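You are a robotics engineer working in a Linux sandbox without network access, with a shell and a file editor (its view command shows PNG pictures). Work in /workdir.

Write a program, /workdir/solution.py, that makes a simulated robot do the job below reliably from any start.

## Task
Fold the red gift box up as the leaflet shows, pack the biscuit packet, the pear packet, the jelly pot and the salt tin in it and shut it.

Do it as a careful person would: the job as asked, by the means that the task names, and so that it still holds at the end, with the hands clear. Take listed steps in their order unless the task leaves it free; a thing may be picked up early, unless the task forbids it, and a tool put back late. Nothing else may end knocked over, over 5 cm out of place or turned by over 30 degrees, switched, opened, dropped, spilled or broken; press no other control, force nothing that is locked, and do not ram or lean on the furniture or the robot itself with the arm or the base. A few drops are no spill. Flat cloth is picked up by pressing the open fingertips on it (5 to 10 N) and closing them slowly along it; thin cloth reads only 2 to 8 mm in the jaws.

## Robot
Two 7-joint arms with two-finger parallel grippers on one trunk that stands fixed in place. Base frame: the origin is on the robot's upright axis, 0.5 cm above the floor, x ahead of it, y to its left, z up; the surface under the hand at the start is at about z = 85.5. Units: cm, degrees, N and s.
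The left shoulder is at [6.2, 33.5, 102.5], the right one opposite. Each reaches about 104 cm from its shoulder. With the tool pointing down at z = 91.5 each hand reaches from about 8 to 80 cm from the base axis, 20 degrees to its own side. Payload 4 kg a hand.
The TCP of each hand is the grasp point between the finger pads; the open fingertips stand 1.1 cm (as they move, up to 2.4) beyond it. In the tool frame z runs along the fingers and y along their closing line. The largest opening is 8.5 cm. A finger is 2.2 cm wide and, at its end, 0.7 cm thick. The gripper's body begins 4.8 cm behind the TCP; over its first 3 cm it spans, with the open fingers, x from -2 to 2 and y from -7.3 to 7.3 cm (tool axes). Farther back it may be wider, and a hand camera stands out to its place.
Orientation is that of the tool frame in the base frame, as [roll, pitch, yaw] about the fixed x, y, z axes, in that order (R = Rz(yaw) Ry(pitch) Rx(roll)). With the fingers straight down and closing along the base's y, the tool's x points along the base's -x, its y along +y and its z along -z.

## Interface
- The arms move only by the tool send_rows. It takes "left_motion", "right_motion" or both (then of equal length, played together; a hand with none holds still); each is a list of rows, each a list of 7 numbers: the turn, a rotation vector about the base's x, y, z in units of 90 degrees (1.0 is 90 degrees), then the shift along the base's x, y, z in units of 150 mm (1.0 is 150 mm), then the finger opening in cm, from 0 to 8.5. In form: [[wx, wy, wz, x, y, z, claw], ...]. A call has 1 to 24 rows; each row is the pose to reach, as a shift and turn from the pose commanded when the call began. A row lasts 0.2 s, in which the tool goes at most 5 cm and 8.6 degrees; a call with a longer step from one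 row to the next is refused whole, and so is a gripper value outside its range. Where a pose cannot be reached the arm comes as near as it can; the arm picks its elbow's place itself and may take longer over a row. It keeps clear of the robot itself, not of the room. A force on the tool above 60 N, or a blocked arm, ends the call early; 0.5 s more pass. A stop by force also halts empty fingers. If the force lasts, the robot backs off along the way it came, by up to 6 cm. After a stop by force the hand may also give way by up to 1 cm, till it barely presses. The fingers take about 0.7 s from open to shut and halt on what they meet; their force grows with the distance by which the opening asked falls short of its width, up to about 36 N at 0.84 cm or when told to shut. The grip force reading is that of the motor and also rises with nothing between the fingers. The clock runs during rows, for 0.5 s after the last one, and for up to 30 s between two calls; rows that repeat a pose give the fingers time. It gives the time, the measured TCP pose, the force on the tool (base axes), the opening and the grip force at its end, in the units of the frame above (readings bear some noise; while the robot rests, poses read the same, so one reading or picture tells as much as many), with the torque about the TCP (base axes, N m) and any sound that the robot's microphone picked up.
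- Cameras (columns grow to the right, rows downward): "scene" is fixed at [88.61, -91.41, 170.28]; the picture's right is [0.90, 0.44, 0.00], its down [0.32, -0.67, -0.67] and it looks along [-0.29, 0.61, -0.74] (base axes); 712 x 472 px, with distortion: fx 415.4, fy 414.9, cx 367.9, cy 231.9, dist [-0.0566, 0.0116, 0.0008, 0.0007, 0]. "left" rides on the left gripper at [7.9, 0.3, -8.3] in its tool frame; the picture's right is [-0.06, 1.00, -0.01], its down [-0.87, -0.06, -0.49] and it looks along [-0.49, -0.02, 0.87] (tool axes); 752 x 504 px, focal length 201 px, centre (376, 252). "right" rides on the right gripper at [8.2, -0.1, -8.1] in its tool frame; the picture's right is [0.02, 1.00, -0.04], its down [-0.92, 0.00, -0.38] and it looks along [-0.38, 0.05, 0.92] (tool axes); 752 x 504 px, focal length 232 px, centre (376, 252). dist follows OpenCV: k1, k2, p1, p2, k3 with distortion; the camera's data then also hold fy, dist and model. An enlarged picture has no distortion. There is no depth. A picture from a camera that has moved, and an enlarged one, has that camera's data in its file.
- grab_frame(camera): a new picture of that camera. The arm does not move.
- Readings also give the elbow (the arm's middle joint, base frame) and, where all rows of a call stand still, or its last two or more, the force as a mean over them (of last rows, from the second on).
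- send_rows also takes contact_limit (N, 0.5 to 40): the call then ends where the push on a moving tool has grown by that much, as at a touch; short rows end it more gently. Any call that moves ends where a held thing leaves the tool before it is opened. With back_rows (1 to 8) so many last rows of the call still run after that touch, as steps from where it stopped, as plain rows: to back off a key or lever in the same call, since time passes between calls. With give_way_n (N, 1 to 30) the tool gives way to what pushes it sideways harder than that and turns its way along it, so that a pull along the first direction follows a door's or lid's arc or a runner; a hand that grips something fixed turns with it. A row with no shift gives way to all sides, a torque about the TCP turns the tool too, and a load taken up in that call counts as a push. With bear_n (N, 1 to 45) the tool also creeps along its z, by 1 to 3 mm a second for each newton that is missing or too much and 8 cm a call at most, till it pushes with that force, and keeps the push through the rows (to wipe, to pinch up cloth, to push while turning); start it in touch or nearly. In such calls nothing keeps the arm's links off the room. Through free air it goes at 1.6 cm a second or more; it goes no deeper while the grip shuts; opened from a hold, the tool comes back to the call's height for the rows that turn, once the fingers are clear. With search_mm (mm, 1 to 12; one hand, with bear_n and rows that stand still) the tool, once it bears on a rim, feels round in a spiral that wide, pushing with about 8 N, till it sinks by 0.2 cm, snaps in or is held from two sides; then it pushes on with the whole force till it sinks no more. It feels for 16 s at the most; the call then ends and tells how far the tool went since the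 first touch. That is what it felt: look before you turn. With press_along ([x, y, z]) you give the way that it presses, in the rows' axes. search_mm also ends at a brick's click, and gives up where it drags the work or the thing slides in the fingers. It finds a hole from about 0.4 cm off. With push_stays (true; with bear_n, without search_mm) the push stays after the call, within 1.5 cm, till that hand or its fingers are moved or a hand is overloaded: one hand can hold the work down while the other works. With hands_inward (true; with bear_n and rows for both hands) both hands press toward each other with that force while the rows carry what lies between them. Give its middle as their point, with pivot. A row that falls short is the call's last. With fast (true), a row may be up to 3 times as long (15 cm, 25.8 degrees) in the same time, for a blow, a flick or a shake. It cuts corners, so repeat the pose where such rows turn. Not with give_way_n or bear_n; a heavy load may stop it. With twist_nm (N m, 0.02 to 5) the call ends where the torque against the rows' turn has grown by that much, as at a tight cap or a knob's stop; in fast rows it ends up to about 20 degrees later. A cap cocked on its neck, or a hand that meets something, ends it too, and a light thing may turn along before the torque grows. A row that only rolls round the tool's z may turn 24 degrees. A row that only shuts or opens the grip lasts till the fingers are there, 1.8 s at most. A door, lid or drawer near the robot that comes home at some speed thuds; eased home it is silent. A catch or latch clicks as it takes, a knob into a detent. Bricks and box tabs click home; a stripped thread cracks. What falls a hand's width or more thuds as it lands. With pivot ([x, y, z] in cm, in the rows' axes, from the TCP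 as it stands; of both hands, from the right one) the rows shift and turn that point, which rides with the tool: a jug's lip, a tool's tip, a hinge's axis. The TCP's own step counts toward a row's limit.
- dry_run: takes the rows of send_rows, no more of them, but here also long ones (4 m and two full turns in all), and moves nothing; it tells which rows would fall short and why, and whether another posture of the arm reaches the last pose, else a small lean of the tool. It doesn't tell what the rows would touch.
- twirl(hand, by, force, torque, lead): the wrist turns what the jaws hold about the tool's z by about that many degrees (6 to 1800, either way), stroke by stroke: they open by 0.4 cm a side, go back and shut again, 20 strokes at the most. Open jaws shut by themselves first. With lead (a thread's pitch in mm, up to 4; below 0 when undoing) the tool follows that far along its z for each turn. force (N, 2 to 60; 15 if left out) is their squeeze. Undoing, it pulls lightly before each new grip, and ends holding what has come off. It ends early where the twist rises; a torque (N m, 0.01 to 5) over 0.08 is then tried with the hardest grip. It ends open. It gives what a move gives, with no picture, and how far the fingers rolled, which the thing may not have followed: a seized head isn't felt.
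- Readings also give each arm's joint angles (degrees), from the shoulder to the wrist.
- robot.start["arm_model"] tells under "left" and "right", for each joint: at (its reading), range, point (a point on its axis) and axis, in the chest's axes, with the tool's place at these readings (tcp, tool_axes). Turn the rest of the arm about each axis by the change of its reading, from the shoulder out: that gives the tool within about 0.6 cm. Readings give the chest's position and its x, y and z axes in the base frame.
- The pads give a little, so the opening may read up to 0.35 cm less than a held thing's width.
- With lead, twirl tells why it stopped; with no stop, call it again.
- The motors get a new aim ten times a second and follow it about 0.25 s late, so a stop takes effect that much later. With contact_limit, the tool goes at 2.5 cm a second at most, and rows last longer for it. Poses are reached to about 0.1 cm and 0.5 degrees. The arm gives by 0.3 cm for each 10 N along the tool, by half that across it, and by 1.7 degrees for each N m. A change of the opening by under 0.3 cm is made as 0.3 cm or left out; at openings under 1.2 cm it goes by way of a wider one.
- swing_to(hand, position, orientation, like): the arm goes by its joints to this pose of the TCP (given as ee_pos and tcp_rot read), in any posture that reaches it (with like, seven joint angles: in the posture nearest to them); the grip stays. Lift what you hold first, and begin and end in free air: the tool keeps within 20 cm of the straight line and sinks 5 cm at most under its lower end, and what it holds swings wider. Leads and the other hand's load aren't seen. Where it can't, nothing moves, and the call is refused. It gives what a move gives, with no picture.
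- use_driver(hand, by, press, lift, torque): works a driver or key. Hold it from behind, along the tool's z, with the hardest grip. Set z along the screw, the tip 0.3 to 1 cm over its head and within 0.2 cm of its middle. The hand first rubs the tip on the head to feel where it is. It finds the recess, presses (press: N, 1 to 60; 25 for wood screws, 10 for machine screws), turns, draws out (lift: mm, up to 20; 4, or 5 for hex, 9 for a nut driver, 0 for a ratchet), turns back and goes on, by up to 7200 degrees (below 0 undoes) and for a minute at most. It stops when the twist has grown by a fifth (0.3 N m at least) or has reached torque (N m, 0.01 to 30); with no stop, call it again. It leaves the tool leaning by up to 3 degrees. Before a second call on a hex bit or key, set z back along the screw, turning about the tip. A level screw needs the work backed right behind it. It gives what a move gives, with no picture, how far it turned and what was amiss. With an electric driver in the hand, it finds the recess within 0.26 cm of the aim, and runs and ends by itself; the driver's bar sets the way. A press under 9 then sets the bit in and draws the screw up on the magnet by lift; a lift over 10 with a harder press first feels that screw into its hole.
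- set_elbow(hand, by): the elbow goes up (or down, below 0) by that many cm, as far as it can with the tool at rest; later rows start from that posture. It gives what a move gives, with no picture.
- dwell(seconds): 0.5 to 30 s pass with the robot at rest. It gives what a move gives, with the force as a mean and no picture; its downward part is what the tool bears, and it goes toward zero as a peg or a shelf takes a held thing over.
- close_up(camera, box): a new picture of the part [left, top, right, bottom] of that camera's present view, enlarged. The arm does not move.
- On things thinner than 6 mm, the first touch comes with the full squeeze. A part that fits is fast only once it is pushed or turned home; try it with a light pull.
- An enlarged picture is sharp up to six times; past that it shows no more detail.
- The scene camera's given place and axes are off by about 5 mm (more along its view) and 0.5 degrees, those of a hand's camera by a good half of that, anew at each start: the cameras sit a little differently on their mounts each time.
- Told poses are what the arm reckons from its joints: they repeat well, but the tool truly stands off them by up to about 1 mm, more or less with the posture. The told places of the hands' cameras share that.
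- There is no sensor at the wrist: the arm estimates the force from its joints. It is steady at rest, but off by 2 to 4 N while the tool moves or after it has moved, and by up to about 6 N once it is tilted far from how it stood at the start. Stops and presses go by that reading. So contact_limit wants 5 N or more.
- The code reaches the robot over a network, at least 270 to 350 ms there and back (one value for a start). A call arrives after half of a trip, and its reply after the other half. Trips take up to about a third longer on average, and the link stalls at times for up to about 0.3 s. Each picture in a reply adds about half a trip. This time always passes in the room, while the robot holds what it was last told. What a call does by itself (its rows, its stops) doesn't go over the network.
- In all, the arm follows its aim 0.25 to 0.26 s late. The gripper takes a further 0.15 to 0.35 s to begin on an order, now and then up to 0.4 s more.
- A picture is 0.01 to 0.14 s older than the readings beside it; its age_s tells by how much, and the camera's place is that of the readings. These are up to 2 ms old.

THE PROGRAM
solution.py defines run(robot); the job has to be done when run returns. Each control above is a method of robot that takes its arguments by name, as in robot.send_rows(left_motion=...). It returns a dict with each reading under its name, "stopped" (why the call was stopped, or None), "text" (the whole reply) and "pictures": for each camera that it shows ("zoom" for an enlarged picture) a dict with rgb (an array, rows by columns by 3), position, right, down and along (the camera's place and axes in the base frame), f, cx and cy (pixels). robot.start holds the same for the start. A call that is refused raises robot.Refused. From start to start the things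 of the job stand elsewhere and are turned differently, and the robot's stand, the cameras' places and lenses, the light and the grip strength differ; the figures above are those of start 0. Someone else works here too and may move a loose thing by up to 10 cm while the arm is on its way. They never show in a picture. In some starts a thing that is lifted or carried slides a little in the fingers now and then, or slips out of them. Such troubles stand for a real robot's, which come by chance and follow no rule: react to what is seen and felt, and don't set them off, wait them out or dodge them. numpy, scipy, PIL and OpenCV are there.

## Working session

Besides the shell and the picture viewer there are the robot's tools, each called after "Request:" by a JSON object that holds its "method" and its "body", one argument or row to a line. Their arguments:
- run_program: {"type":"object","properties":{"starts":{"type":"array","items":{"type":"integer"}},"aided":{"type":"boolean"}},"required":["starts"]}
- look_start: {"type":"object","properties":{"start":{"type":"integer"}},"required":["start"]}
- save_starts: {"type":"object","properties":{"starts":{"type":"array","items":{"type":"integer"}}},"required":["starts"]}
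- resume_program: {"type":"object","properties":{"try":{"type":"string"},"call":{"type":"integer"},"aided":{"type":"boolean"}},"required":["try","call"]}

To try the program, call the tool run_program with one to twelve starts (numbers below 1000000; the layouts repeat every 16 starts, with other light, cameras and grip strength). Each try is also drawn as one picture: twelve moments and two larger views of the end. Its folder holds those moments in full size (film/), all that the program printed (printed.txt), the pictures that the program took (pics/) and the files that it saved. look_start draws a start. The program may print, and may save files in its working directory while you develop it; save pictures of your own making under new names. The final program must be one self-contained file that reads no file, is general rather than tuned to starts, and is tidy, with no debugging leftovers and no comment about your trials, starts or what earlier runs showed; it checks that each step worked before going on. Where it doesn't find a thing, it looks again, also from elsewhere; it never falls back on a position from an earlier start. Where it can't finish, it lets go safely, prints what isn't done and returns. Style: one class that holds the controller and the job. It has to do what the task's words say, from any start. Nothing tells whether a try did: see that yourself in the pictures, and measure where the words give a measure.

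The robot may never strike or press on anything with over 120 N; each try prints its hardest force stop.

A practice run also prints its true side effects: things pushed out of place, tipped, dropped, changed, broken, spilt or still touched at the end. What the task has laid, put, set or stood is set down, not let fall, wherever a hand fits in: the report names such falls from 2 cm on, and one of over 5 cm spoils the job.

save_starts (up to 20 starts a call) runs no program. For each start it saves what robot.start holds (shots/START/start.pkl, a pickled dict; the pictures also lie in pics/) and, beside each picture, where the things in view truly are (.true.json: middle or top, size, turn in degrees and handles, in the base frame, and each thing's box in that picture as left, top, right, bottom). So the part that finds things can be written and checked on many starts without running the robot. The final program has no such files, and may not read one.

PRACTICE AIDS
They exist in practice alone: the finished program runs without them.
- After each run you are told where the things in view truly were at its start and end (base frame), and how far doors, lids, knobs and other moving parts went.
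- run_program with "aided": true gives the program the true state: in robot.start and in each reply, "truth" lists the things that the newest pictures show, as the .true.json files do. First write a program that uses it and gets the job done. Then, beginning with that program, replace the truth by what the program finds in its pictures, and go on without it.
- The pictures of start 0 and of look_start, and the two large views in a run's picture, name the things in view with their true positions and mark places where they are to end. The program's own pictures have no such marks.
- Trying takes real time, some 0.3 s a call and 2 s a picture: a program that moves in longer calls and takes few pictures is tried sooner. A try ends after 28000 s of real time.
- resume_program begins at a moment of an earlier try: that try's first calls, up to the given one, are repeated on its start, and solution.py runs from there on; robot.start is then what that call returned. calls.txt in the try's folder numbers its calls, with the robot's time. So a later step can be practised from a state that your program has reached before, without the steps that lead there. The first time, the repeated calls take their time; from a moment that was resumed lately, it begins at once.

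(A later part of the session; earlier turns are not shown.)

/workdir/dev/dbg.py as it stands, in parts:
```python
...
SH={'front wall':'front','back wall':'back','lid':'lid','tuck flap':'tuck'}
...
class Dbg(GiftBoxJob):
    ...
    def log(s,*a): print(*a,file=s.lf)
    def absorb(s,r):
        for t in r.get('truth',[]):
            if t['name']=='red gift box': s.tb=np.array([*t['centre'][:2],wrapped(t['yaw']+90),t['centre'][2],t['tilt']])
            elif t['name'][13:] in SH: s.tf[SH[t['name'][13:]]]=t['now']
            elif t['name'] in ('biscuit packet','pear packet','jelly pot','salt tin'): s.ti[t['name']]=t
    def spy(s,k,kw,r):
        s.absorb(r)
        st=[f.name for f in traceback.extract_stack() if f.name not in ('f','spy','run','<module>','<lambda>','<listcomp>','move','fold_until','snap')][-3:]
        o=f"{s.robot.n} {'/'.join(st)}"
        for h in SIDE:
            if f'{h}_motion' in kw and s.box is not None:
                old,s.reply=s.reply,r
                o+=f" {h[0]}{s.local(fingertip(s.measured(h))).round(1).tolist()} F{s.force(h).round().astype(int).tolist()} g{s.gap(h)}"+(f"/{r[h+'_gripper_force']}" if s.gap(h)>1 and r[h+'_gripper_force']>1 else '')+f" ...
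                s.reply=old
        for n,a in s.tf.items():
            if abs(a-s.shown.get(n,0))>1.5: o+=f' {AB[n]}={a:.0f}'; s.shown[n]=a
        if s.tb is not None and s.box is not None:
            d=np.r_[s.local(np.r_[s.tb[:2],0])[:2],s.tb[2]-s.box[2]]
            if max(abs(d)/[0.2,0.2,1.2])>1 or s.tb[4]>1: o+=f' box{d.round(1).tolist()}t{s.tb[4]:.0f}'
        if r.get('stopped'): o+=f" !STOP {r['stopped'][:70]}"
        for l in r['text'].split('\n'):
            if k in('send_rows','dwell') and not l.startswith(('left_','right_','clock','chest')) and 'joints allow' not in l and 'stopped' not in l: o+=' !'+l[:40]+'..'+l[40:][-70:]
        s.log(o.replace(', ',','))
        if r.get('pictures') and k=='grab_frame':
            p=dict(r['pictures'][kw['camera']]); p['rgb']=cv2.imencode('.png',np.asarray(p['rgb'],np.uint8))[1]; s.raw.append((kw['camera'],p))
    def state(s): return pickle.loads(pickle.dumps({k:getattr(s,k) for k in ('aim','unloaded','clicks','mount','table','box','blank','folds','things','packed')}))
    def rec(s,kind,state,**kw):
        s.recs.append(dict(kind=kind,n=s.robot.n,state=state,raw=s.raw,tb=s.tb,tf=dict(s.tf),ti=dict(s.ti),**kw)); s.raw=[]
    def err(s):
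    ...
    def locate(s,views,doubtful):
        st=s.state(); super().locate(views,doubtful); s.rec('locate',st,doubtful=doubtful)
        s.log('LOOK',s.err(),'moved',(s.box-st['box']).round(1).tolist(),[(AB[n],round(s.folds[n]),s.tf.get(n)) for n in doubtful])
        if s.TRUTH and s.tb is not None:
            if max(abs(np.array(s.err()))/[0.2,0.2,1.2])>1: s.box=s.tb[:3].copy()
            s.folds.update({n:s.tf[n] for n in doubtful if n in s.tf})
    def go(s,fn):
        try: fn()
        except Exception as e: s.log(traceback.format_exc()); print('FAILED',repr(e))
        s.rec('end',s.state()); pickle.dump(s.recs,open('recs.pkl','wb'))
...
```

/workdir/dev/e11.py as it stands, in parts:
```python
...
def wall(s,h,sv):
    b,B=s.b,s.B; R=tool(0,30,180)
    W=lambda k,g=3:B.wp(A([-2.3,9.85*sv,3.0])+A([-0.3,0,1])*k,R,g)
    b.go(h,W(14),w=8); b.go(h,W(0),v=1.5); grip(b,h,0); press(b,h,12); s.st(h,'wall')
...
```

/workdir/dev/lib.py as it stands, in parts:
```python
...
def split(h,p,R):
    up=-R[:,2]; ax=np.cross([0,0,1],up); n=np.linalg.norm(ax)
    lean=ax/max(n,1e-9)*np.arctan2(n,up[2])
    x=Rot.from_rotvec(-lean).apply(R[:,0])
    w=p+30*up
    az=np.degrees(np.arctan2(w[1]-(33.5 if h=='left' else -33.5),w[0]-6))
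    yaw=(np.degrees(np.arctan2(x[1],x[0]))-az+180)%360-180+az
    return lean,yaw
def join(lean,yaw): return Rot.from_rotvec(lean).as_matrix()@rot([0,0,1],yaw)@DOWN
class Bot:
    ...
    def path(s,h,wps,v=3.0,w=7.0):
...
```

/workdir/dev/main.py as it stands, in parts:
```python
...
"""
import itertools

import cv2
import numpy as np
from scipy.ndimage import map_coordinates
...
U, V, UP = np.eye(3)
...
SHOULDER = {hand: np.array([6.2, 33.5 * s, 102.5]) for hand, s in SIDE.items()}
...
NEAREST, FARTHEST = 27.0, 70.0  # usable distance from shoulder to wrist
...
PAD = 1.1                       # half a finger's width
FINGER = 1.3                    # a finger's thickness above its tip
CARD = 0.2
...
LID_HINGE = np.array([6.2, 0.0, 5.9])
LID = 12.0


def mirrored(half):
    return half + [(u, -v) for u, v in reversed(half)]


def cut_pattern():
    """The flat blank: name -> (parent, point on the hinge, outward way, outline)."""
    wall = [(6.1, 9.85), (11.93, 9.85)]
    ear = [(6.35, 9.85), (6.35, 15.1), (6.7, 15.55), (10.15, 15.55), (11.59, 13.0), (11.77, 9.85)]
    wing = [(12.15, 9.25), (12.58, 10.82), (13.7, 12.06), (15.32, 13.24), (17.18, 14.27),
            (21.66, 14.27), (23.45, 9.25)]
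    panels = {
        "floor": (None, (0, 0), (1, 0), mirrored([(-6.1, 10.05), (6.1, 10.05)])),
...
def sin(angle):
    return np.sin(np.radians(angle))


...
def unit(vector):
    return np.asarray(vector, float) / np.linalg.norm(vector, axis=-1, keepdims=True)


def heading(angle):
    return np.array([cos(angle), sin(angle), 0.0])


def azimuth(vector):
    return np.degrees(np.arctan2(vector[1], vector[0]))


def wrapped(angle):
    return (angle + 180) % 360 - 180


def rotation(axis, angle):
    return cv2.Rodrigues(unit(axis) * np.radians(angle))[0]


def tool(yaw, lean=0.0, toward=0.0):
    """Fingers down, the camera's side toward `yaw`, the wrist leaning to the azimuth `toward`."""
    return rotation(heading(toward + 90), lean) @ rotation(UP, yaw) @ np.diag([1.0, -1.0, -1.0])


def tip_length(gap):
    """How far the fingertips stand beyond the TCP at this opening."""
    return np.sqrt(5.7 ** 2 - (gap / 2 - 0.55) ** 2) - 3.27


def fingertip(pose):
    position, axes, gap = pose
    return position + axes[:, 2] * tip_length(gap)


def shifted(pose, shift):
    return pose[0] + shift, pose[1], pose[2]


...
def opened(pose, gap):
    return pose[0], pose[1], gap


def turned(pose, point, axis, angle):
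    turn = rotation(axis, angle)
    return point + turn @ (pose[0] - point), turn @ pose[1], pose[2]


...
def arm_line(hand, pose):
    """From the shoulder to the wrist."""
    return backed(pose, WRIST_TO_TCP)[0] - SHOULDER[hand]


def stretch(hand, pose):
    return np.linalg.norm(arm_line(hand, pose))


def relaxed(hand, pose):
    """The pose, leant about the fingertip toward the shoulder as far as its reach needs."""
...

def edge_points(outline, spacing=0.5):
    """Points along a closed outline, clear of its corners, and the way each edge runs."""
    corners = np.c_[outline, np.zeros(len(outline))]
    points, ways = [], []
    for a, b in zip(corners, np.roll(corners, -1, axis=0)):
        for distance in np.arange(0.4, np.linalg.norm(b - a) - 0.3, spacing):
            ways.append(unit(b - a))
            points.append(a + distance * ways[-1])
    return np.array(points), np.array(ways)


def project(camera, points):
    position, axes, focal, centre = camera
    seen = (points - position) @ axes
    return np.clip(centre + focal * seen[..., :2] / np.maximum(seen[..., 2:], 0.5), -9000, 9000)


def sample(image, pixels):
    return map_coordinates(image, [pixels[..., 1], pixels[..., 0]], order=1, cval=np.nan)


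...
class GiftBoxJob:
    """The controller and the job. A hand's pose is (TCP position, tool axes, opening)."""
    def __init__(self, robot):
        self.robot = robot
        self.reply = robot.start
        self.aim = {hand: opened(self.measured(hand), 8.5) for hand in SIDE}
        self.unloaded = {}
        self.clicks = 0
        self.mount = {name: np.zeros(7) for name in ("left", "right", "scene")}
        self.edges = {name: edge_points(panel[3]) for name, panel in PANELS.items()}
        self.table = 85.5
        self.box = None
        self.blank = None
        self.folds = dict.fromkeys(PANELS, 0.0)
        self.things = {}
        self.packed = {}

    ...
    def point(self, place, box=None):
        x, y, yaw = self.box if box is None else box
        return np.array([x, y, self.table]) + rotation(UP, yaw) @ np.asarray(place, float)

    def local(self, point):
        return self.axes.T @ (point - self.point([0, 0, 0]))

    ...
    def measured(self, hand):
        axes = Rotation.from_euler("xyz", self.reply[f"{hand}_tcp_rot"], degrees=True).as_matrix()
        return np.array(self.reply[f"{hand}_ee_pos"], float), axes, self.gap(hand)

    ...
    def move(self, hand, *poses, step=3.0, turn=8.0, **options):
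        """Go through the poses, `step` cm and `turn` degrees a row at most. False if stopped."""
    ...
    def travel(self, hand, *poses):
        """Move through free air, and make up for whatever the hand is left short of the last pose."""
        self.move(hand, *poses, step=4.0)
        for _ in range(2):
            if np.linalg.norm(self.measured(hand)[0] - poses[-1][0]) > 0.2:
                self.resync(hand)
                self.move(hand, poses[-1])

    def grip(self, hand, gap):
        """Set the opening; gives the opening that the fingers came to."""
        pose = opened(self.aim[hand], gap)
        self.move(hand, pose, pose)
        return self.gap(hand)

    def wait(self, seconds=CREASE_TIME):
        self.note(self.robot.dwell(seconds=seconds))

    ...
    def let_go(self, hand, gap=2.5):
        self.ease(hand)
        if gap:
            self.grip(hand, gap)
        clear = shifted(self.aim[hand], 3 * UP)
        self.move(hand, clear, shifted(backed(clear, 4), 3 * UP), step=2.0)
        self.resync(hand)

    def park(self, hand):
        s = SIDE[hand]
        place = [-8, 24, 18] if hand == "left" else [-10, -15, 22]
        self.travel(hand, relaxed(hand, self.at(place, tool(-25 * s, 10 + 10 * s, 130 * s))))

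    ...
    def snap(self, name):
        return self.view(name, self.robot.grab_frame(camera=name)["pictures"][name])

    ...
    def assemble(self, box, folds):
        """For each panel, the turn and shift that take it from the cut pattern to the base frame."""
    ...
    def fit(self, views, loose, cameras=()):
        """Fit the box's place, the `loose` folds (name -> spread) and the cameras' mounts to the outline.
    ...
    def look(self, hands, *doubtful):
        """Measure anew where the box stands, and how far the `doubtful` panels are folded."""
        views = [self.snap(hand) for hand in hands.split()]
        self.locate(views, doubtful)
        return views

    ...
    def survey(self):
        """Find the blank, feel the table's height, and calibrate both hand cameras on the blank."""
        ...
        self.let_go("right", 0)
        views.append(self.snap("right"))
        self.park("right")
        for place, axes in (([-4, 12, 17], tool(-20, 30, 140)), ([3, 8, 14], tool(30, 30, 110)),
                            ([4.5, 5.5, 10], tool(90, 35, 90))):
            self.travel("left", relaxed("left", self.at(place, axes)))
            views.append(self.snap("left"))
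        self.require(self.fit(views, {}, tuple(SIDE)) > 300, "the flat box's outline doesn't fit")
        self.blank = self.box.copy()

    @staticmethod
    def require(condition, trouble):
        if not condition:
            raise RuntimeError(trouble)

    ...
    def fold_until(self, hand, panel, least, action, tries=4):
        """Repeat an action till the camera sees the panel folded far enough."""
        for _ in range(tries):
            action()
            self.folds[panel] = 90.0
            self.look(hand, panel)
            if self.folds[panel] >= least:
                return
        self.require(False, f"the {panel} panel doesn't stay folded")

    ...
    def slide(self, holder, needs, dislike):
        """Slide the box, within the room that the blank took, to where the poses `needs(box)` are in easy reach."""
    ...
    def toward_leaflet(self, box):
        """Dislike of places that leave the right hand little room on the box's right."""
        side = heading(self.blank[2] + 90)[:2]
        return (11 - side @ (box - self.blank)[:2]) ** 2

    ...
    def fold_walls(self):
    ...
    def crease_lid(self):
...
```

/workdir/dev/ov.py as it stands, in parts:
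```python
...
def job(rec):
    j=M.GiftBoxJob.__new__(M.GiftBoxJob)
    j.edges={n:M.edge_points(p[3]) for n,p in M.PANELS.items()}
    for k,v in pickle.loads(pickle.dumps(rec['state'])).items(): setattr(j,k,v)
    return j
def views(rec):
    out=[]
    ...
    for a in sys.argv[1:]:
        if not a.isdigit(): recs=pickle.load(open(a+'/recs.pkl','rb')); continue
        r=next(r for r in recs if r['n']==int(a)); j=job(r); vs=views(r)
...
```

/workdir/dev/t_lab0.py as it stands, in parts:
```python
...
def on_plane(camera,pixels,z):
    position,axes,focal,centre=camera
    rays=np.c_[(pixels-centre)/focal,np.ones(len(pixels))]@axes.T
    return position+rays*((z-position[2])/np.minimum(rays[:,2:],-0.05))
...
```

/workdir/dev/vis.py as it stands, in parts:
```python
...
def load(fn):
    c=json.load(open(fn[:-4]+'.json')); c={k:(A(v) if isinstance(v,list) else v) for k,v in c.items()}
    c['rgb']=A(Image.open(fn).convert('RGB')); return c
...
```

```bash
cd /workdir && cat dev/e11.py | cut -c1-260; grep -n "spread\|g=\|g =" dev/e10.py | cut -c1-240
```

```text
def wing(s,h,sv):
    b,B=s.b,s.B; R=tool(-90*sv,38,90*sv); g0=4.6
    def W(du,dv,z=13,g=g0,back=0):
        return B.wp(A([6.9+du,sv*(9.25+dv),z])-R[:,2]*back,R,g,(1.1,sv*g/2,0))
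    b.go(h,W(3,3.5,11,back=14),w=8); b.go(h,W(3,3.5,11),v=2)
    for q in ((1.3,3.6,11),(-1.2,3.4,10.6),(-3.7,2.6,9.6),(-4.0,1.6,10),(-4,0.5,10.8),(-3.8,-1,12),(-3.4,-2,13)):
        b.go(h,W(*q),v=0.7); print(q,B.rep(b,h),an(b,'LID','LW','RW','BW'),bx(b,B))
    for g in (3.0,1.6):
        b.go(h,W(0.2-g,-2.7,13,g),W(0.2-g,-2.7,13,g)); s.st(h,g)
    s.hold()
    b.go(h,W(-3.4,-1),W(-3.4,1.5),W(-3.4,1.5,back=10),v=1); s.st(h,'off')
def wall(s,h,sv):
    b,B=s.b,s.B; R=tool(0,30,180)
    W=lambda k,g=3:B.wp(A([-2.3,9.85*sv,3.0])+A([-0.3,0,1])*k,R,g)
    b.go(h,W(14),w=8); b.go(h,W(0),v=1.5); grip(b,h,0); press(b,h,12); s.st(h,'wall')
def letgo(s,h):
    b=s.b; p,R=b.pose(h); b.go(h,(p+[0,0,0.3],R,0)); grip(b,h,2.5); b.go(h,(p+[-2,0,8],R,2.5),(p+[-8,0,16],R,2.5),v=2); b.sync(h); s.st(h,'let go')
def tuck(s,h,sv):
    b,B=s.b,s.B
    def W(al,ta,r=2,g=0):
        return B.wp([6.65-12*sind(al)-r*sind(ta),2*sv,5.9+12*cosd(al)+r*cosd(ta)],rot([0,-1,0],ta)@tool(-90*sv,38,90*sv),g)
    b.go(h,W(0,0,8,7),w=8); b.go(h,W(0,0,3,7),v=1.5); grip(b,h,0); s.st(h,'tuck')
    b.go(h,*[W(-48*t,57*t) for t in np.linspace(0,1,14)]); s.hold(5); s.st(h,'folded'); s.r.grab_frame(camera='scene')
    b.go(h,*[W(-48*t,57*t) for t in np.linspace(1,0.57,6)]); grip(b,h,4); s.st(h,'open')
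    p,R,g=b.cmd[h]; b.go(h,(p-R[:,2]*8,R,g)); s.st(h,'off')

def its(b,B): return ' '.join(f"{t['name'][:5]}{(B.R.T@(A(t['centre'])-B.o)).round(1).tolist()} {t['yaw']-B.yaw:.0f} t{t['tilt']}" for t in b.last.get('truth',[]) if not t['name'].startswith('red'))

def run(robot):
    s=Job(robot,85.5); b,B=s.b,s.B
    def st(h,t): print(t,B.rep(b,h),an(b,'LID','TF','LW','RW','BW','FW'),bx(b,B))
    b.go('left',B.wp([-16,14,14],tool(-20,40,160)))
    h='right'; R=tool(0,20,-120)
    def L(al,r=10,n=0.1): return B.wp([6.25-r*sind(al)+n*cosd(al),0,5.9+r*cosd(al)+n*sind(al)],R,0,(-1.1,0,0))
    b.go(h,B.wp([0,-10,25],R),B.wp([14,0,25],R),B.wp([14,0,14.5],R),w=8)
    for al in (-20,0,20,35,50,65,75,83):
        b.go(h,L(al),v=0.7); st(h,al)
    s.hold()
    b.go(h,L(65),L(50),L(35),L(20),v=1); st(h,'back'); robot.grab_frame(camera='left')
    s.refresh(); B=s.B
    R=tool(0,20,-90); b.go(h,B.wp([8.5,0,12],R),B.wp([8.5,0,3],R),B.wp([7.5,0,3],R),v=1.5); st(h,'stop')
    h='left'; R=tool(0,20,120)
    def T(al,t,r=3,n=0.1):
        ta=al+t; return B.wp([6.25-12*sind(al)-r*sind(ta)+n*cosd(ta),0,5.9+12*cosd(al)+r*cosd(ta)+n*sind(ta)],R,0,(1.1,0,0))
    b.go(h,T(50,62,3,4),w=8); robot.grab_frame(camera='left')
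    for q in ((50,62),(54,70),(58,80),(59,95),(60,109),(66,109),(71,109),(72,100),(72,90)):
        b.go(h,T(*q),v=0.5); st(h,q)
    b.go(h,T(72,90,3,1.5),T(72,90,-2,1.5)); st(h,'off'); robot.grab_frame(camera='left')
    def L(al,r=10,n=0.1): return B.wp([6.25-r*sind(al)+n*cosd(al),0,5.9+r*cosd(al)+n*sind(al)],R,0,(-1.1,0,0))
    b.go(h,L(50,11))
    for al in (70,78,84,88,90,92):
        b.go(h,L(al,11),v=0.5); st(h,al)
    s.hold()
    b.go(h,L(50,11)); st(h,'up');  s.hold(); st(h,'up'); robot.grab_frame(camera='left')
3:    def W(du,dv,z=13,g=g0,back=0):
14:    W=lambda k,g=3:B.wp(A([-2.3,9.85*sv,3.0])+A([-0.3,0,1])*k,R,g)
20:    def W(al,ta,r=2,g=0):
25:    p,R,g=b.cmd[h]; b.go(h,(p-R[:,2]*8,R,g)); s.st(h,'off')
32:        I=Box(x,y,yaw,86.8); R=tool(0,lean,180); g=w+2; zt=0.3+1.1*sind(lean)+0.5; du=0.7*np.tan(np.radians(lean))
36:        f0=A(b.last['left_contact_force']); gg=0; grip(b,h,gg); print(b.last['left_finger_gap'],b.last['left_gripper_force'])
41:            R=tool(0,10,180); vl,vr=8.4-4.8,-8.4+3.7; g=vl-vr-2.6
```

```bash
cd /workdir && python3 - <<'EOF'
import re
p='src/1_head.py'; s=open(p).read()
s=s.replace('''import itertools

import cv2''','''import itertools
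from collections import namedtuple

import cv2''')
s=s.replace('''LID = 12.0

''','''LID = 12.0

# What is packed, in order: width over length, height, the tint of the label's
# border, the hand's lean, and the place (u) and side (v) in the box.
Kind = namedtuple("Kind", "slim height tint lean u side")
KINDS = {
    "biscuit packet": Kind(0.60, 2.6, (-0.58, -0.22, 0.78), 20, 0.4, 1),
    "pear packet": Kind(0.57, 2.45, (0.48, 0.33, -0.81), 20, 0.4, -1),
    "jelly pot": Kind(1.0, 3.2, (0.61, 0.15, -0.78), 20, 2.9, 0),
    "salt tin": Kind(1.0, 2.6, (-0.23, 0.79, -0.56), 10, -2.2, 0),
}
Thing = namedtuple("Thing", "top yaw length")

''')
s=s.replace('''def sample(image, pixels):''','''def on_plane(camera, pixels, height):
    position, axes, focal, centre = camera
    rays = np.c_[(pixels - centre) / focal, np.ones(len(pixels))] @ axes.T
    return position + rays * (height - position[2]) / np.minimum(rays[:, 2:], -0.05)


def sample(image, pixels):''')
s=s.replace('''def edge_points(''','''def clearance(pose, points):
    """The least distance from the points to the hand: fingers, links, body, camera and wrist."""
    half = pose[2] / 2
    low = np.array([[-PAD, half, 0], [-2, half, 3.5], [-2.5, -8, 7], [0, -2.5, 9], [-5.5, -4.5, 10.4]])
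    high = np.array([[PAD, half + FINGER, 3.5], [2, half + 2.8, 7], [2.5, 7.3, 11], [9.5, 2.5, 14], [4.5, 4.5, 30]])
    seen = (points - fingertip(pose)) @ pose[1] * [1, 1, -1]
    seen[:, 1] = np.abs(seen[:, 1])
    return np.maximum(low - seen[:, None], seen[:, None] - high).max(axis=2).min()


def edge_points(''')
s=s.replace("self.packed = {}","self.packed = []")
open(p,'w').write(s)
EOF
cat > src/5_pack.py <<'EOF'
    # Seeing the things

    def read_labels(self, view, height):
        """Find the things by their labels: pale printed patches in a coloured border, taken to lie at this height."""
        camera, candidates = self.camera(view), []
        pale = cv2.resize(view["rgb"].min(axis=2), None, fx=2, fy=2)

        def colours(points):
            pixels = project(camera, points)
            return np.column_stack([sample(view["rgb"][..., k], pixels) for k in range(3)]) + 8

        for level in range(24, 245, 8):
            for contour in cv2.findContours(np.uint8(pale > level), cv2.RETR_LIST, cv2.CHAIN_APPROX_NONE)[0]:
                if len(contour) < 80 or -cv2.contourArea(contour, True) < 0.92 * cv2.contourArea(cv2.convexHull(contour)):
                    continue
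                outline = on_plane(camera, contour[::3, 0] / 2 - 0.25, height)
                m = cv2.moments(cv2.convexHull(np.float32(outline[:, :2])))
                if not 3 < m["m00"] < 30:
                    continue
                top = np.array([m["m10"] / m["m00"], m["m01"] / m["m00"], height])
                (across, along), ways = np.linalg.eigh(np.array([[m["mu20"], m["mu11"]], [m["mu11"], m["mu02"]]]) / m["m00"])
                outward = unit(outline - top)
                border, paper = colours(outline + 0.35 * outward), np.median(colours(outline - 0.25 * outward), axis=0)
                ink = min(colours(top + share * (outline - top))[:, 1].min() for share in (0.15, 0.3, 0.45))
                tint = np.log(border / paper)
                contrast = -np.median(tint, axis=0).min()
                tint -= tint.mean(axis=1, keepdims=True)
                for name, kind in KINDS.items():
                    slim, length = (1, 5.55 * along ** 0.5) if kind.slim == 1 else (0.71 * kind.slim, 4.24 * along ** 0.5)
                    if (abs(np.log((across / along) ** 0.5 / slim)) < 0.2 and contrast > 0.25 and ink < 0.92 * paper[1]
                            and np.mean(tint @ kind.tint > 0.06) > 0.8 and unit(np.median(tint, axis=0)) @ kind.tint > 0.8):
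                        off_middle = abs(level + 8 - (paper.min() + np.median(border.min(axis=1))) / 2)
                        candidates.append((off_middle, name, Thing(top, azimuth(ways[:, 1]), length)))
        return {name: thing for _, name, thing in sorted(candidates, key=lambda entry: -entry[0])}

    def sight_things(self, spot):
        """Look down on a spot from two places, and note the things that both pictures agree on."""
        height, sights, fixed = self.table + 4, [], []
        near_box = np.linalg.norm(spot[:2] - self.box[:2]) < 26
        yaw = azimuth(spot - SHOULDER["left"])
        for s in (-1, 1):
            place = np.r_[spot[:2], self.table + (27 if near_box else 19)] - 7 * heading(yaw) + 5 * s * heading(yaw + 90)
            self.hop("left", relaxed("left", (place, tool(yaw, 8, yaw + 180), 0.0)))
            view = self.snap("left")
            sights.append((self.camera(view)[0], self.read_labels(view, height)))
        (eye, first), (other_eye, second) = sights
        for name in first.keys() & second.keys():
            ray, other_ray = first[name].top - eye, second[name].top - other_eye
            scale, other_scale = np.linalg.lstsq(np.c_[ray, -other_ray], other_eye - eye, rcond=None)[0]
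            top, other_top = eye + scale * ray, other_eye + other_scale * other_ray
            if np.linalg.norm(top - other_top) < 0.4 and 1.8 < top[2] - self.table < 9:
                self.things[name] = Thing((top + other_top) / 2, first[name].yaw, first[name].length * scale)
                fixed.append(name)
        return fixed

    def find_thing(self, name):
        spots = [self.things[name].top] * 2 if name in self.things else [thing.top for thing in self.things.values()]
        spots += [self.point([0, v, 0]) for v in (16, 0)] + [np.array([x, y, 0.0]) for y in (10, 30, 50) for x in (42, 60)]
        self.require(any(name in self.sight_things(spot) for spot in spots), f"the {name} isn't to be seen")

    def obstacles(self, but):
        """Points on the box's edges and round the other things."""
        points = [self.edges[name][0] @ turn.T + shift for name, (turn, shift) in self.assemble(self.box, self.folds).items()]
        ring = np.array([heading(a) for a in range(0, 360, 9)])
        for name, (top, yaw, length) in self.things.items():
            slim = KINDS[name].slim
            shape = ring if slim == 1 else ring / np.abs(ring).max(axis=1, keepdims=True) * [1, slim, 0]
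            if name != but:
                points += [top - depth * UP + length / 2 * shape @ rotation(UP, yaw).T for depth in (0, 1)]
        return np.vstack(points)

    def in_hand(self, name):
        """Where the held thing's label is in the tool frame, going by its size in the picture; None if unseen."""
        view, (position, axes, _) = self.snap("left"), self.measured("left")
        seen = self.read_labels(view, position[2] - 0.5).get(name)
        if seen:
            eye = self.camera(view)[0]
            return axes.T @ (eye + (seen.top - eye) * self.things[name].length / seen.length - position)

    # Packing

    def best_grasp(self, name):
        """The open pose round the thing that leaves the most room to its neighbours."""
        kind, (top, thing_yaw, length) = KINDS[name], self.things[name]
        width, others, choices = kind.slim * length, self.obstacles(name), []
        turns, offsets = (range(0, 360, 10), [0]) if kind.slim == 1 else ((0, 180), np.arange(-2, 1.6, 0.5))
        for turn, offset, spare in itertools.product(turns, offsets, (2.0, 1.2, 0.7)):
            yaw = thing_yaw + turn
            axes = tool(yaw, kind.lean, yaw + 180)
            tip = top + (offset + 0.7 * sin(kind.lean)) * heading(yaw) + (0.7 + PAD * sin(kind.lean) - kind.height) * UP
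            pose = tip - tip_length(width) * axes[:, 2], axes, width + spare
            twist, span = abs(wrapped(yaw - azimuth(arm_line("left", pose)))), stretch("left", pose)
            strain = max(0, twist - 140) / 5 + max(0, span - FARTHEST + 2, NEAREST + 1 - span)
            room = min(clearance(pose, others), spare / 2)
            choices.append((5 * room - 0.5 * abs(offset) - abs(wrapped(yaw - self.box[2])) / 120 - strain, pose))
        return max(choices, key=lambda choice: choice[0])[1]

    def squeeze(self, width, force=5.0):
        """Shut the left jaws in their smallest steps till they hold gently."""
        for gap in np.arange(width + 0.1, width - 1.2, -0.31):
            self.grip("left", gap)
            if self.reply["left_gripper_force"] > force / 2:
                return True
        return False

    def unmoved(self, name, tolerance):
        """Look at the thing once more; notes its place and tells whether it lies as it did."""
        known = self.things[name]
        seen = self.read_labels(self.snap("left"), known.top[2]).get(name)
        if not seen:
            return False
        self.things[name] = seen
        turn = 0 if KINDS[name].slim == 1 else wrapped(2 * (seen.yaw - known.yaw)) / 2
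        return np.linalg.norm(seen.top - known.top) < tolerance and abs(turn) < 8

    def pick(self, name):
        self.hop("left", shifted(self.best_grasp(name), 7 * UP))
        if not self.unmoved(name, 1.0):
            return False
        pose = self.best_grasp(name)
        self.travel("left", shifted(pose, 7 * UP), shifted(pose, 3.5 * UP))
        if (self.unmoved(name, 0.5) and self.move("left", pose, step=0.4, contact_limit=6) and self.unmoved(name, 0.6)
                and self.squeeze(KINDS[name].slim * self.things[name].length)):
            return True
        self.grip("left", pose[2])
        self.move("left", shifted(pose, 7 * UP))
        return False

    def put(self, name):
        """Carry the thing into the box and set it down; False if it is lost on the way."""
        kind, thing, grasp = KINDS[name], self.things[name], self.aim["left"]
        width, held = self.gap("left"), self.in_hand(name)
        v = kind.side * (6.45 - kind.slim * thing.length / 2) if kind.side else self.lane()[0]
        level = turned(grasp, thing.top, UP, self.box[2] - azimuth(grasp[1][:, 0]))

        def at(u, v, z):
            return shifted(level, self.point([u, v, z + CARD + kind.height]) - thing.top)

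        entry = min(kind.u, 0.4)
        if not self.move("left", shifted(grasp, 7 * UP), at(-3, 19, 8), at(-2.5, v, 8), at(entry, v, 8), step=2.0):
            return False
        now = self.in_hand(name)
        if held is not None and now is not None:
            level = shifted(level, -level[1] @ (now - held))
        if self.reply["left_gripper_force"] < 1.5 or not self.move("left", at(entry, v, 7), at(kind.u, v, 3), step=1.5):
            return False
        self.move("left", at(kind.u, v, 0.1), step=0.3, contact_limit=6)
        self.grip("left", width + 0.8)
        self.move("left", *[opened(pose, width + 0.8) for pose in (at(kind.u, v, 3), at(entry, v, 8))], step=1.5)
        self.things[name] = Thing(self.point([kind.u, v, CARD + kind.height]), self.box[2], thing.length)
        return self.unmoved(name, 1.5)

    def lane(self):
        """The middle (v) and width of the room between the packets once they lie at the sides."""
        left, right = (kind.side * (8.4 - kind.slim * self.things[name].length) for name, kind in KINDS.items() if kind.side)
        return (left + right) / 2, left - right

    def spread_packets(self):
        """Open the fingers between the packets to shove them to the sides, where the hand doesn't fit."""
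        v, width = self.lane()

        def at(u, v, z, gap=0.0):
            return self.at([u, v, z], tool(0, 10, 180), gap)

        self.travel("left", at(0.6, v, 9))
        self.move("left", at(0.6, v, 4))
        if self.move("left", at(0.6, v, 0.8), step=0.4, contact_limit=6):
            self.move("left", *[at(0.6, v, 0.8, gap) for gap in np.linspace(0, width - 2 * FINGER, 8) for _ in range(2)])
            self.grip("left", 3)
        self.move("left", at(0.6, v, 9, 3))

    def make_room(self):
        """Slide the box away from the things, to where both hands reach it for packing and shutting."""
        def needs(box):
            return [("left", self.at([u, v, z], tool(0, lean, 180), box=box))
                    for u, v, lean in ((0.4, 4, 20), (0.4, -4.3, 20), (0.6, 0, 10)) for z in (1, 9)] + [
                    ("right", self.at([14, 0, 24], tool(0, 20, -120), box=box)),
                    ("right", self.at([8.5, 0, 12], tool(0, 20, -90), box=box))]

        def crowding(box):
            spans = [np.linalg.norm((thing.top - self.point([u, 10, 0], box))[:2])
                     for thing in self.things.values() for u in (-6, 2, 10)]
            return max(0, 16 - min(spans)) ** 2 + 0.3 * self.toward_leaflet(box) ** 0.5

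        self.slide("right", needs, crowding)
        self.let_go("right")
        self.park("right")

    def pack(self):
        for name in KINDS:
            if name not in self.things or name == "biscuit packet":
                self.find_thing(name)
        self.make_room()
        for name, kind in KINDS.items():
            for _ in range(6):
                if self.pick(name):
                    self.look("right")
                    if self.put(name):
                        break
                    self.grip("left", 7)
                self.find_thing(name)
            else:
                self.require(False, f"the {name} isn't packed")
            self.packed.append(name)
            if kind.side < 0:
                self.spread_packets()
            self.travel("left", *[self.at([-3, v, 10], tool(0, 15, 180), 3) for v in (self.local(self.aim["left"][0])[1], 19)])

EOF
cat > src/6_shut.py <<'EOF'
    # Shutting the lid

    def lid_place(self, lid, radius=LID, tuck=0.0, tuck_radius=0.0, off=0.1):
        """A place on the outer face of the lid or its flap; the lid's angle counts from upright."""
        return LID_HINGE + rotation(-V, lid) @ [0, 0, radius] + rotation(-V, lid + tuck) @ [off, 0, tuck_radius]

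    def lower_lid(self):
        """Push the lid over from behind, so that it comes to rest half shut."""
        def at(place):
            return relaxed("right", self.at(place, tool(0, 20, -120), corner=(-PAD, 0)))

        self.travel("right", at([-2, -10, 24]), at([14, 0, 24]))
        self.move("right", at([14, 0, 14.5]))
        self.move("right", *[at(self.lid_place(a, 10)) for a in range(-22, 84, 15)], step=0.7)
        self.wait()
        self.move("right", *[at(self.lid_place(a, 10)) for a in (65, 50, 35, 20)], at([6, 0, 19]), step=1.0)
        self.folds["lid"] = 51.0

    def tuck_in(self, deeper):
        """One right finger backs the box while a left one curls the flap in behind the front wall."""
        def at(lid, tuck, radius=3.0, off=0.1 - deeper):
            return self.at(self.lid_place(lid, LID, tuck, radius, off), tool(0, 20, 120), corner=(PAD, 0))

        stops = [self.at([u, 0, z], tool(0, 20, -90)) for u, z in ((8.7, 14), (8.7, 3), (7.5, 3))]
        self.travel("right", stops[0])
        self.move("right", *stops, step=1.5)
        self.travel("left", at(50, 62, off=5))
        self.move("left", *[at(*angles) for angles in ((50, 62), (54, 70), (58, 80), (59, 95), (60, 109), (66, 109),
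                                                       (71, 109), (72, 100), (72, 90))], step=0.5)
        self.move("left", at(72, 90, 3, 1.5), at(72, 90, -6, 1.5), step=1.5)
        self.move("right", *stops[1::-1], step=2.0)
        self.folds.update(lid=76.0, tuck=95.0)

    def press_lid(self):
        def at(lid):
            return self.at(self.lid_place(lid, 11), tool(0, 20, 120), corner=(-PAD, 0))

        self.travel("left", at(50))
        self.move("left", *[at(a) for a in (70, 78, 84, 88, 90, 92)], step=0.5)
        self.wait()
        self.move("left", at(50), step=1.5)
        self.folds.update(lid=91.0, tuck=88.0)

    def lid_angle(self):
        """See the lid from the side."""
        self.travel("left", self.at([-6, 17, 14], tool(0, 45, 100)))
        self.look("left", "lid")
        return self.folds["lid"]

    def shut(self):
        self.lid_angle()
        self.lower_lid()
        self.lid_angle()
        self.tuck_in(0)
        self.lid_angle()
        self.press_lid()
        self.lid_angle()

EOF
cat > src/9_tail.py <<'EOF'
    def run(self):
        self.survey()
        self.fold_walls()
        self.crease_lid()
        self.pack()
        self.shut()


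def run(robot):
    GiftBoxJob(robot).run()
EOF
python3 - <<'EOF'
p='/workdir/src/2_motion.py'; s=open(p).read()
s=s.replace('''    def grip(self''','''    def hop(self, hand, pose):
        """Travel level, at the height of the higher end."""
        rise = pose[0][2] - self.aim[hand][0][2]
        self.travel(hand, shifted(self.aim[hand], rise * UP) if rise > 0 else shifted(pose, -rise * UP), pose)

    def grip(self''')
open(p,'w').write(s)
p='/workdir/src/3_vision.py'; s=open(p).read()
s=s.replace('''        self.blank = self.box.copy()
''','''        self.blank = self.box.copy()
        self.things = self.read_labels(self.view("left", self.robot.start["pictures"]["left"]), self.table + 4)
''')
open(p,'w').write(s)
p='/workdir/src/4_fold.py'; s=open(p).read()
s=s.replace('''            if self.folds[panel] >= least:
                return''','''            if self.folds[panel] >= least:
                self.folds[panel] = 90.0
                return''')
open(p,'w').write(s)
p='/workdir/dev/dbg.py'; s=open(p).read()
s=s.replace('''        if r.get('stopped')''','''        for n,t in s.ti.items():
            c=np.r_[t['centre'],t['tilt']/10,t['yaw']/15]
            if n in s.shown and s.box is not None and np.abs(c-s.shown[n]).max()>0.15: o+=f" {n[:4]}{s.local(c[:3]).round(1).tolist()}y{wrapped(2*(t['yaw']-s.box[2]))/2:.0f}t{t['tilt']}"; s.shown[n]=c
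            s.shown.setdefault(n,c)
        if r.get('stopped')''')
s=s.replace('''    def absorb(s,r):
''','''    def absorb(s,r):
        s.fresh={SH.get(t['name'][13:],t['name']) for t in r.get('truth',[])}
''')
s=s.replace("round(s.folds[n]),s.tf.get(n))","round(s.folds[n]),s.tf.get(n) if n in s.fresh else None)")
s=s.replace("tf=dict(s.tf),","tf=dict(s.tf),fresh=set(s.fresh),")
s=s.replace("'fold_until','snap')][-3:]","'fold_until','snap','go','fold_walls','fold_side','crease_lid','_run_code','pack','shut')][-2:]")
s=s.replace('''    def go(s,fn):''','''    def terr(s,n,t):
        q=s.ti.get(n)
        return f"{n[:4]}{s.local(t.top).round(1).tolist()}" if not q else f"{n[:4]}{(t.top-np.r_[q['centre'][:2],q['foot_top_z'][1]]).round(2).tolist()}L{t.length-q['size'][0]:.2f}"+(f"y{wrapped(2*(t.yaw-q['yaw']))/2:.0f}" if KINDS[n].slim<1 else '')
    def sight_things(s,spot):
        r=super().sight_things(spot); s.rec('sight',s.state()); s.log('SIGHT',*[s.terr(n,s.things[n]) for n in r]); return r
    def unmoved(s,n,tol):
        r=super().unmoved(n,tol); s.rec('unmoved',s.state(),name=n); s.log('UNMOVED',r,s.terr(n,s.things[n])); return r
    def in_hand(s,n):
        r=super().in_hand(n); s.rec('hand',s.state(),name=n); s.log('INHAND',None if r is None else np.round(r,2)); return r
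    def go(s,fn):''')
open(p,'w').write(s)
EOF
cat > res <<'EOF'
#!/usr/bin/env python3
# usage: ./res RUNDIR N 'code using j'   -> builds solution.py that resumes with the state recorded at call N
import sys,pickle,base64,subprocess
sys.path.insert(0,'/workdir/dev')
import ov
recs=ov.load(sys.argv[1]); n=int(sys.argv[2])
r=[r for r in recs if r['n']==n]
if not r: sys.exit(str([(r['n'],r['kind']) for r in recs if abs(r['n']-n)<25]))
r=r[-1]; st=dict(r.get('after',r['state'])); st['things']={k:tuple(v) for k,v in st['things'].items()}
body='\n'.join('        '+l for l in sys.argv[3].split('\n'))
open('/workdir/dev/_res.py','w').write(f'''
def run(robot):
    import base64
    j=Dbg(robot); j.robot.n={n}
    for k,v in pickle.loads(base64.b64decode({base64.b64encode(pickle.dumps(st))!r})).items(): setattr(j,k,v)
    j.things={{k:Thing(*v) for k,v in j.things.items()}}; j.packed=list(j.packed)
    def fn():
{body}
    j.go(fn)
''')
subprocess.run(['/workdir/build','dev/_res.py'])
EOF
chmod +x res
python3 - <<'EOF'
p='/workdir/dev/dbg.py'; s=open(p).read()
s=s.replace("def state(s): return pickle.loads(pickle.dumps({k:getattr(s,k) for k in ('aim','unloaded','clicks','mount','table','box','blank','folds','things','packed')}))","def state(s): return pickle.loads(pickle.dumps({'things':{k:tuple(v) for k,v in s.things.items()},**{k:getattr(s,k) for k in ('aim','unloaded','clicks','mount','table','box','blank','folds','packed')}}))")
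s=s.replace("s.rec('locate',st,doubtful=doubtful)","s.rec('locate',st,doubtful=doubtful,after=s.state())")
open(p,'w').write(s)
p='/workdir/dev/ov.py'; s=open(p).read()
s=s.replace("    return j\n","    j.things={k:M.Thing(*v) for k,v in j.things.items()}\n    return j\ndef load(d):\n    import glob\n    return pickle.load(open((d if '/' in d else glob.glob(f'/workdir/runs/{d}*')[0])+'/recs.pkl','rb'))\n",1)
s=s.replace("if not a.isdigit(): recs=pickle.load(open(a+'/recs.pkl','rb')); continue","if not a.isdigit(): recs=load(a); continue")
open(p,'w').write(s)
EOF
./build; cat > dev/t_lab.py <<'EOF'
import json,pickle,glob,sys,time
sys.path.insert(0,'dev')
import main as M, numpy as np
j=M.GiftBoxJob.__new__(M.GiftBoxJob); j.mount={k:np.zeros(7) for k in ('left','right')}
for s in list(range(17))+[30,46]:
    st=pickle.load(open(f'shots/{s}/start.pkl','rb')); T={}
    for f in glob.glob(f'shots/{s}/pics/*.true.json'):
        d=json.load(open(f)); d=d if isinstance(d,list) else d.get('things',d)
        for t in d: T[t['name']]=t
    t0=time.time(); r=j.read_labels(j.view('left',st['pictures']['left']),T['red gift box']['centre'][2]+3.9)
    print(s,' '.join(f"{n[:4]} {np.linalg.norm(r[n].top[:2]-T[n]['centre'][:2]):.1f}/{r[n].length/T[n]['size'][0]:.2f}" if n in r else '---' for n in M.KINDS),f'{time.time()-t0:.1f}s')
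EOF
python3 dev/t_lab.py
```

```text
0 bisc 0.6/0.95 --- jell 0.5/1.01 --- 0.2s
1 bisc 0.5/0.93 pear 0.6/0.96 --- salt 0.4/1.01 0.2s
2 bisc 0.5/0.94 pear 0.4/0.94 --- salt 0.2/1.00 0.1s
3 bisc 0.2/0.95 pear 0.3/0.98 jell 0.1/1.00 salt 0.3/0.94 0.1s
4 bisc 1.0/1.00 pear 0.7/0.98 jell 1.0/1.08 salt 0.6/1.00 0.2s
5 bisc 0.3/0.95 pear 0.3/0.90 jell 0.6/1.00 salt 0.5/1.01 0.2s
6 bisc 0.1/0.94 --- --- salt 0.2/0.94 0.1s
7 bisc 0.2/0.91 --- jell 0.3/1.12 salt 0.3/0.96 0.1s
8 bisc 0.2/0.98 pear 0.5/0.94 jell 0.2/1.06 salt 0.3/1.00 0.1s
9 bisc 0.3/0.97 pear 0.1/0.97 jell 1.0/1.04 salt 0.1/0.98 0.2s
10 bisc 0.4/0.98 pear 0.4/0.95 jell 0.4/1.00 salt 0.3/1.00 0.2s
11 bisc 0.0/0.97 pear 0.0/0.96 jell 0.2/1.03 salt 0.1/1.00 0.2s
12 bisc 0.2/0.97 pear 0.6/0.95 jell 0.1/0.98 salt 0.4/0.99 0.1s
13 bisc 0.4/0.92 pear 0.5/0.93 --- salt 0.4/0.90 0.1s
14 bisc 0.4/0.96 pear 0.3/0.96 jell 0.6/1.01 salt 0.3/0.99 0.2s
15 bisc 0.3/0.97 pear 0.5/0.94 jell 0.3/0.99 salt 0.1/1.00 0.1s
16 bisc 0.1/0.96 --- jell 0.5/1.00 salt 0.1/0.97 0.1s
30 bisc 0.3/0.96 pear 0.3/0.96 jell 0.5/1.01 salt 0.4/0.99 0.2s
46 bisc 0.3/0.98 pear 0.3/0.99 jell 0.5/1.02 salt 0.2/1.02 0.2s
```

```bash
cd /workdir && ./res 040_ 222 'j.folds["left wing"]=90.
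j.pack(); j.shut()'
```

```text
(no output)
```

Request:
{"method": "resume_program", "body": {
  "try": "040_start0",
  "call": 222,
  "aided": true
}}

```text
start 0: the program ran to its end; ended at 670 s after 68 calls; force stops 0; side effects: gb stars was dropped, not set down; biscuit packet was let fall 8 cm into its place; picture: runs/041_start0/film.png
truly, at the start (base frame, cm): red gift box middle [51.0, -11.0, 85.6], turned -90.0 degrees; biscuit packet middle [57.9, 25.7, 88.0], turned 13.0 degrees; red gift box inside top [51.4, -11.0, 85.7], turned -90.0 degrees; pear packet middle [58.0, 16.9, 87.9], turned 37.0 degrees; jelly pot middle [49.5, 16.2, 88.5], turned 45.0 degrees; salt tin middle [47.8, 25.2, 88.0], turned 12.0 degrees; red gift box front wall middle [42.0, -11.0, 85.6], turned to 0.0 degrees (shut 90.0, open 0.0); red gift box left front ear middle [42.2, 1.6, 85.6], turned to -0.0 degrees (shut 90.0, open 0.0); red gift box right front ear middle [42.1, -23.5, 85.6], turned to -0.0 degrees (shut 90.0, open 0.0); red gift box left outer wall middle [51.1, 2.0, 85.6], turned to 0.0 degrees (shut 90.0, open 0.0); red gift box right outer wall middle [50.9, -24.0, 85.6], turned to 0.0 degrees (shut 90.0, open 0.0); red gift box left wall top middle [51.1, 5.1, 85.6], turned to 0.0 degrees (shut 90.0, open 0.0); red gift box right wall top middle [50.9, -27.1, 85.6], turned to 0.0 degrees (shut 90.0, open 0.0); red gift box left inner wall middle [51.1, 8.2, 85.6], turned to 0.0 degrees (shut 90.0, open 0.0); red gift box back wall middle [60.0, -11.1, 85.6], turned to -0.0 degrees (shut 90.0, open 0.0); red gift box right inner wall middle [50.9, -30.2, 85.6], turned to 0.0 degrees (shut 90.0, open 0.0)
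truly, at the end (base frame, cm): red gift box middle [50.6, -9.5, 85.6], turned -90.0 degrees; biscuit packet middle [47.5, 8.9, 86.8], turned -1.0 degrees; red gift box inside top [51.0, -9.5, 85.7], turned -90.0 degrees; pear packet middle [58.0, 16.9, 87.9], turned 37.0 degrees; jelly pot middle [51.6, 18.4, 88.5], turned 50.0 degrees; salt tin middle [47.8, 25.2, 88.0], turned 12.0 degrees; raclette cheese slice middle [50.0, 45.1, 86.3]; cheese plate middle [53.8, 44.7, 85.9], turned 83.0 degrees; fondue warmer heat dial middle [59.1, 64.1, 88.5], turned to 0.0 degrees (shut 0.0, open 90.0); raclette cheese slice middle [57.6, 44.2, 86.3]; red gift box right lid wing middle [57.5, -18.7, 98.0], turned to 88.4 degrees (shut 90.0, open 0.0); red gift box right wall top middle [50.7, -19.3, 91.4], turned to 95.4 degrees (shut 90.0, open 0.0); red gift box right outer wall middle [50.7, -19.6, 88.5], turned to 89.6 degrees (shut 90.0, open 0.0); red gift box right inner wall middle [50.7, -19.1, 88.5], turned to 85.0 degrees (shut 90.0, open 0.0); fondue pot middle [62.6, 71.2, 96.4], turned -67.0 degrees; red gift box tuck flap middle [60.3, -9.4, 104.4], turned to 61.2 degrees (shut 90.0, open 0.0)
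truly, parts that move: red gift box front wall turns from 90 (shut) to 0 (open) degrees: 0 at the start, 0 to 153 on the way, 89.5 at the end; red gift box left front ear turns from 90 (shut) to 0 (open) degrees: -0 at the start, -41.1 to 151.6 on the way, 89.5 at the end; red gift box right front ear turns from 90 (shut) to 0 (open) degrees: -0 at the start, -41.1 to 152.7 on the way, 89.5 at the end; red gift box left outer wall turns from 90 (shut) to 0 (open) degrees: 0 at the start, -0.6 to 90.4 on the way, 89.6 at the end; red gift box right outer wall turns from 90 (shut) to 0 (open) degrees: 0 at the start, 0 to 90.4 on the way, 89.6 at the end; red gift box left wall top turns from 90 (shut) to 0 (open) degrees: 0 at the start, 0 to 101.3 on the way, 91.7 at the end; red gift box right wall top turns from 90 (shut) to 0 (open) degrees: 0 at the start, 0 to 103.9 on the way, 95.4 at the end; red gift box left inner wall turns from 90 (shut) to 0 (open) degrees: 0 at the start, 0 to 106.5 on the way, 88.5 at the end
FAILED RuntimeError("the biscuit packet isn't to be seen")
```

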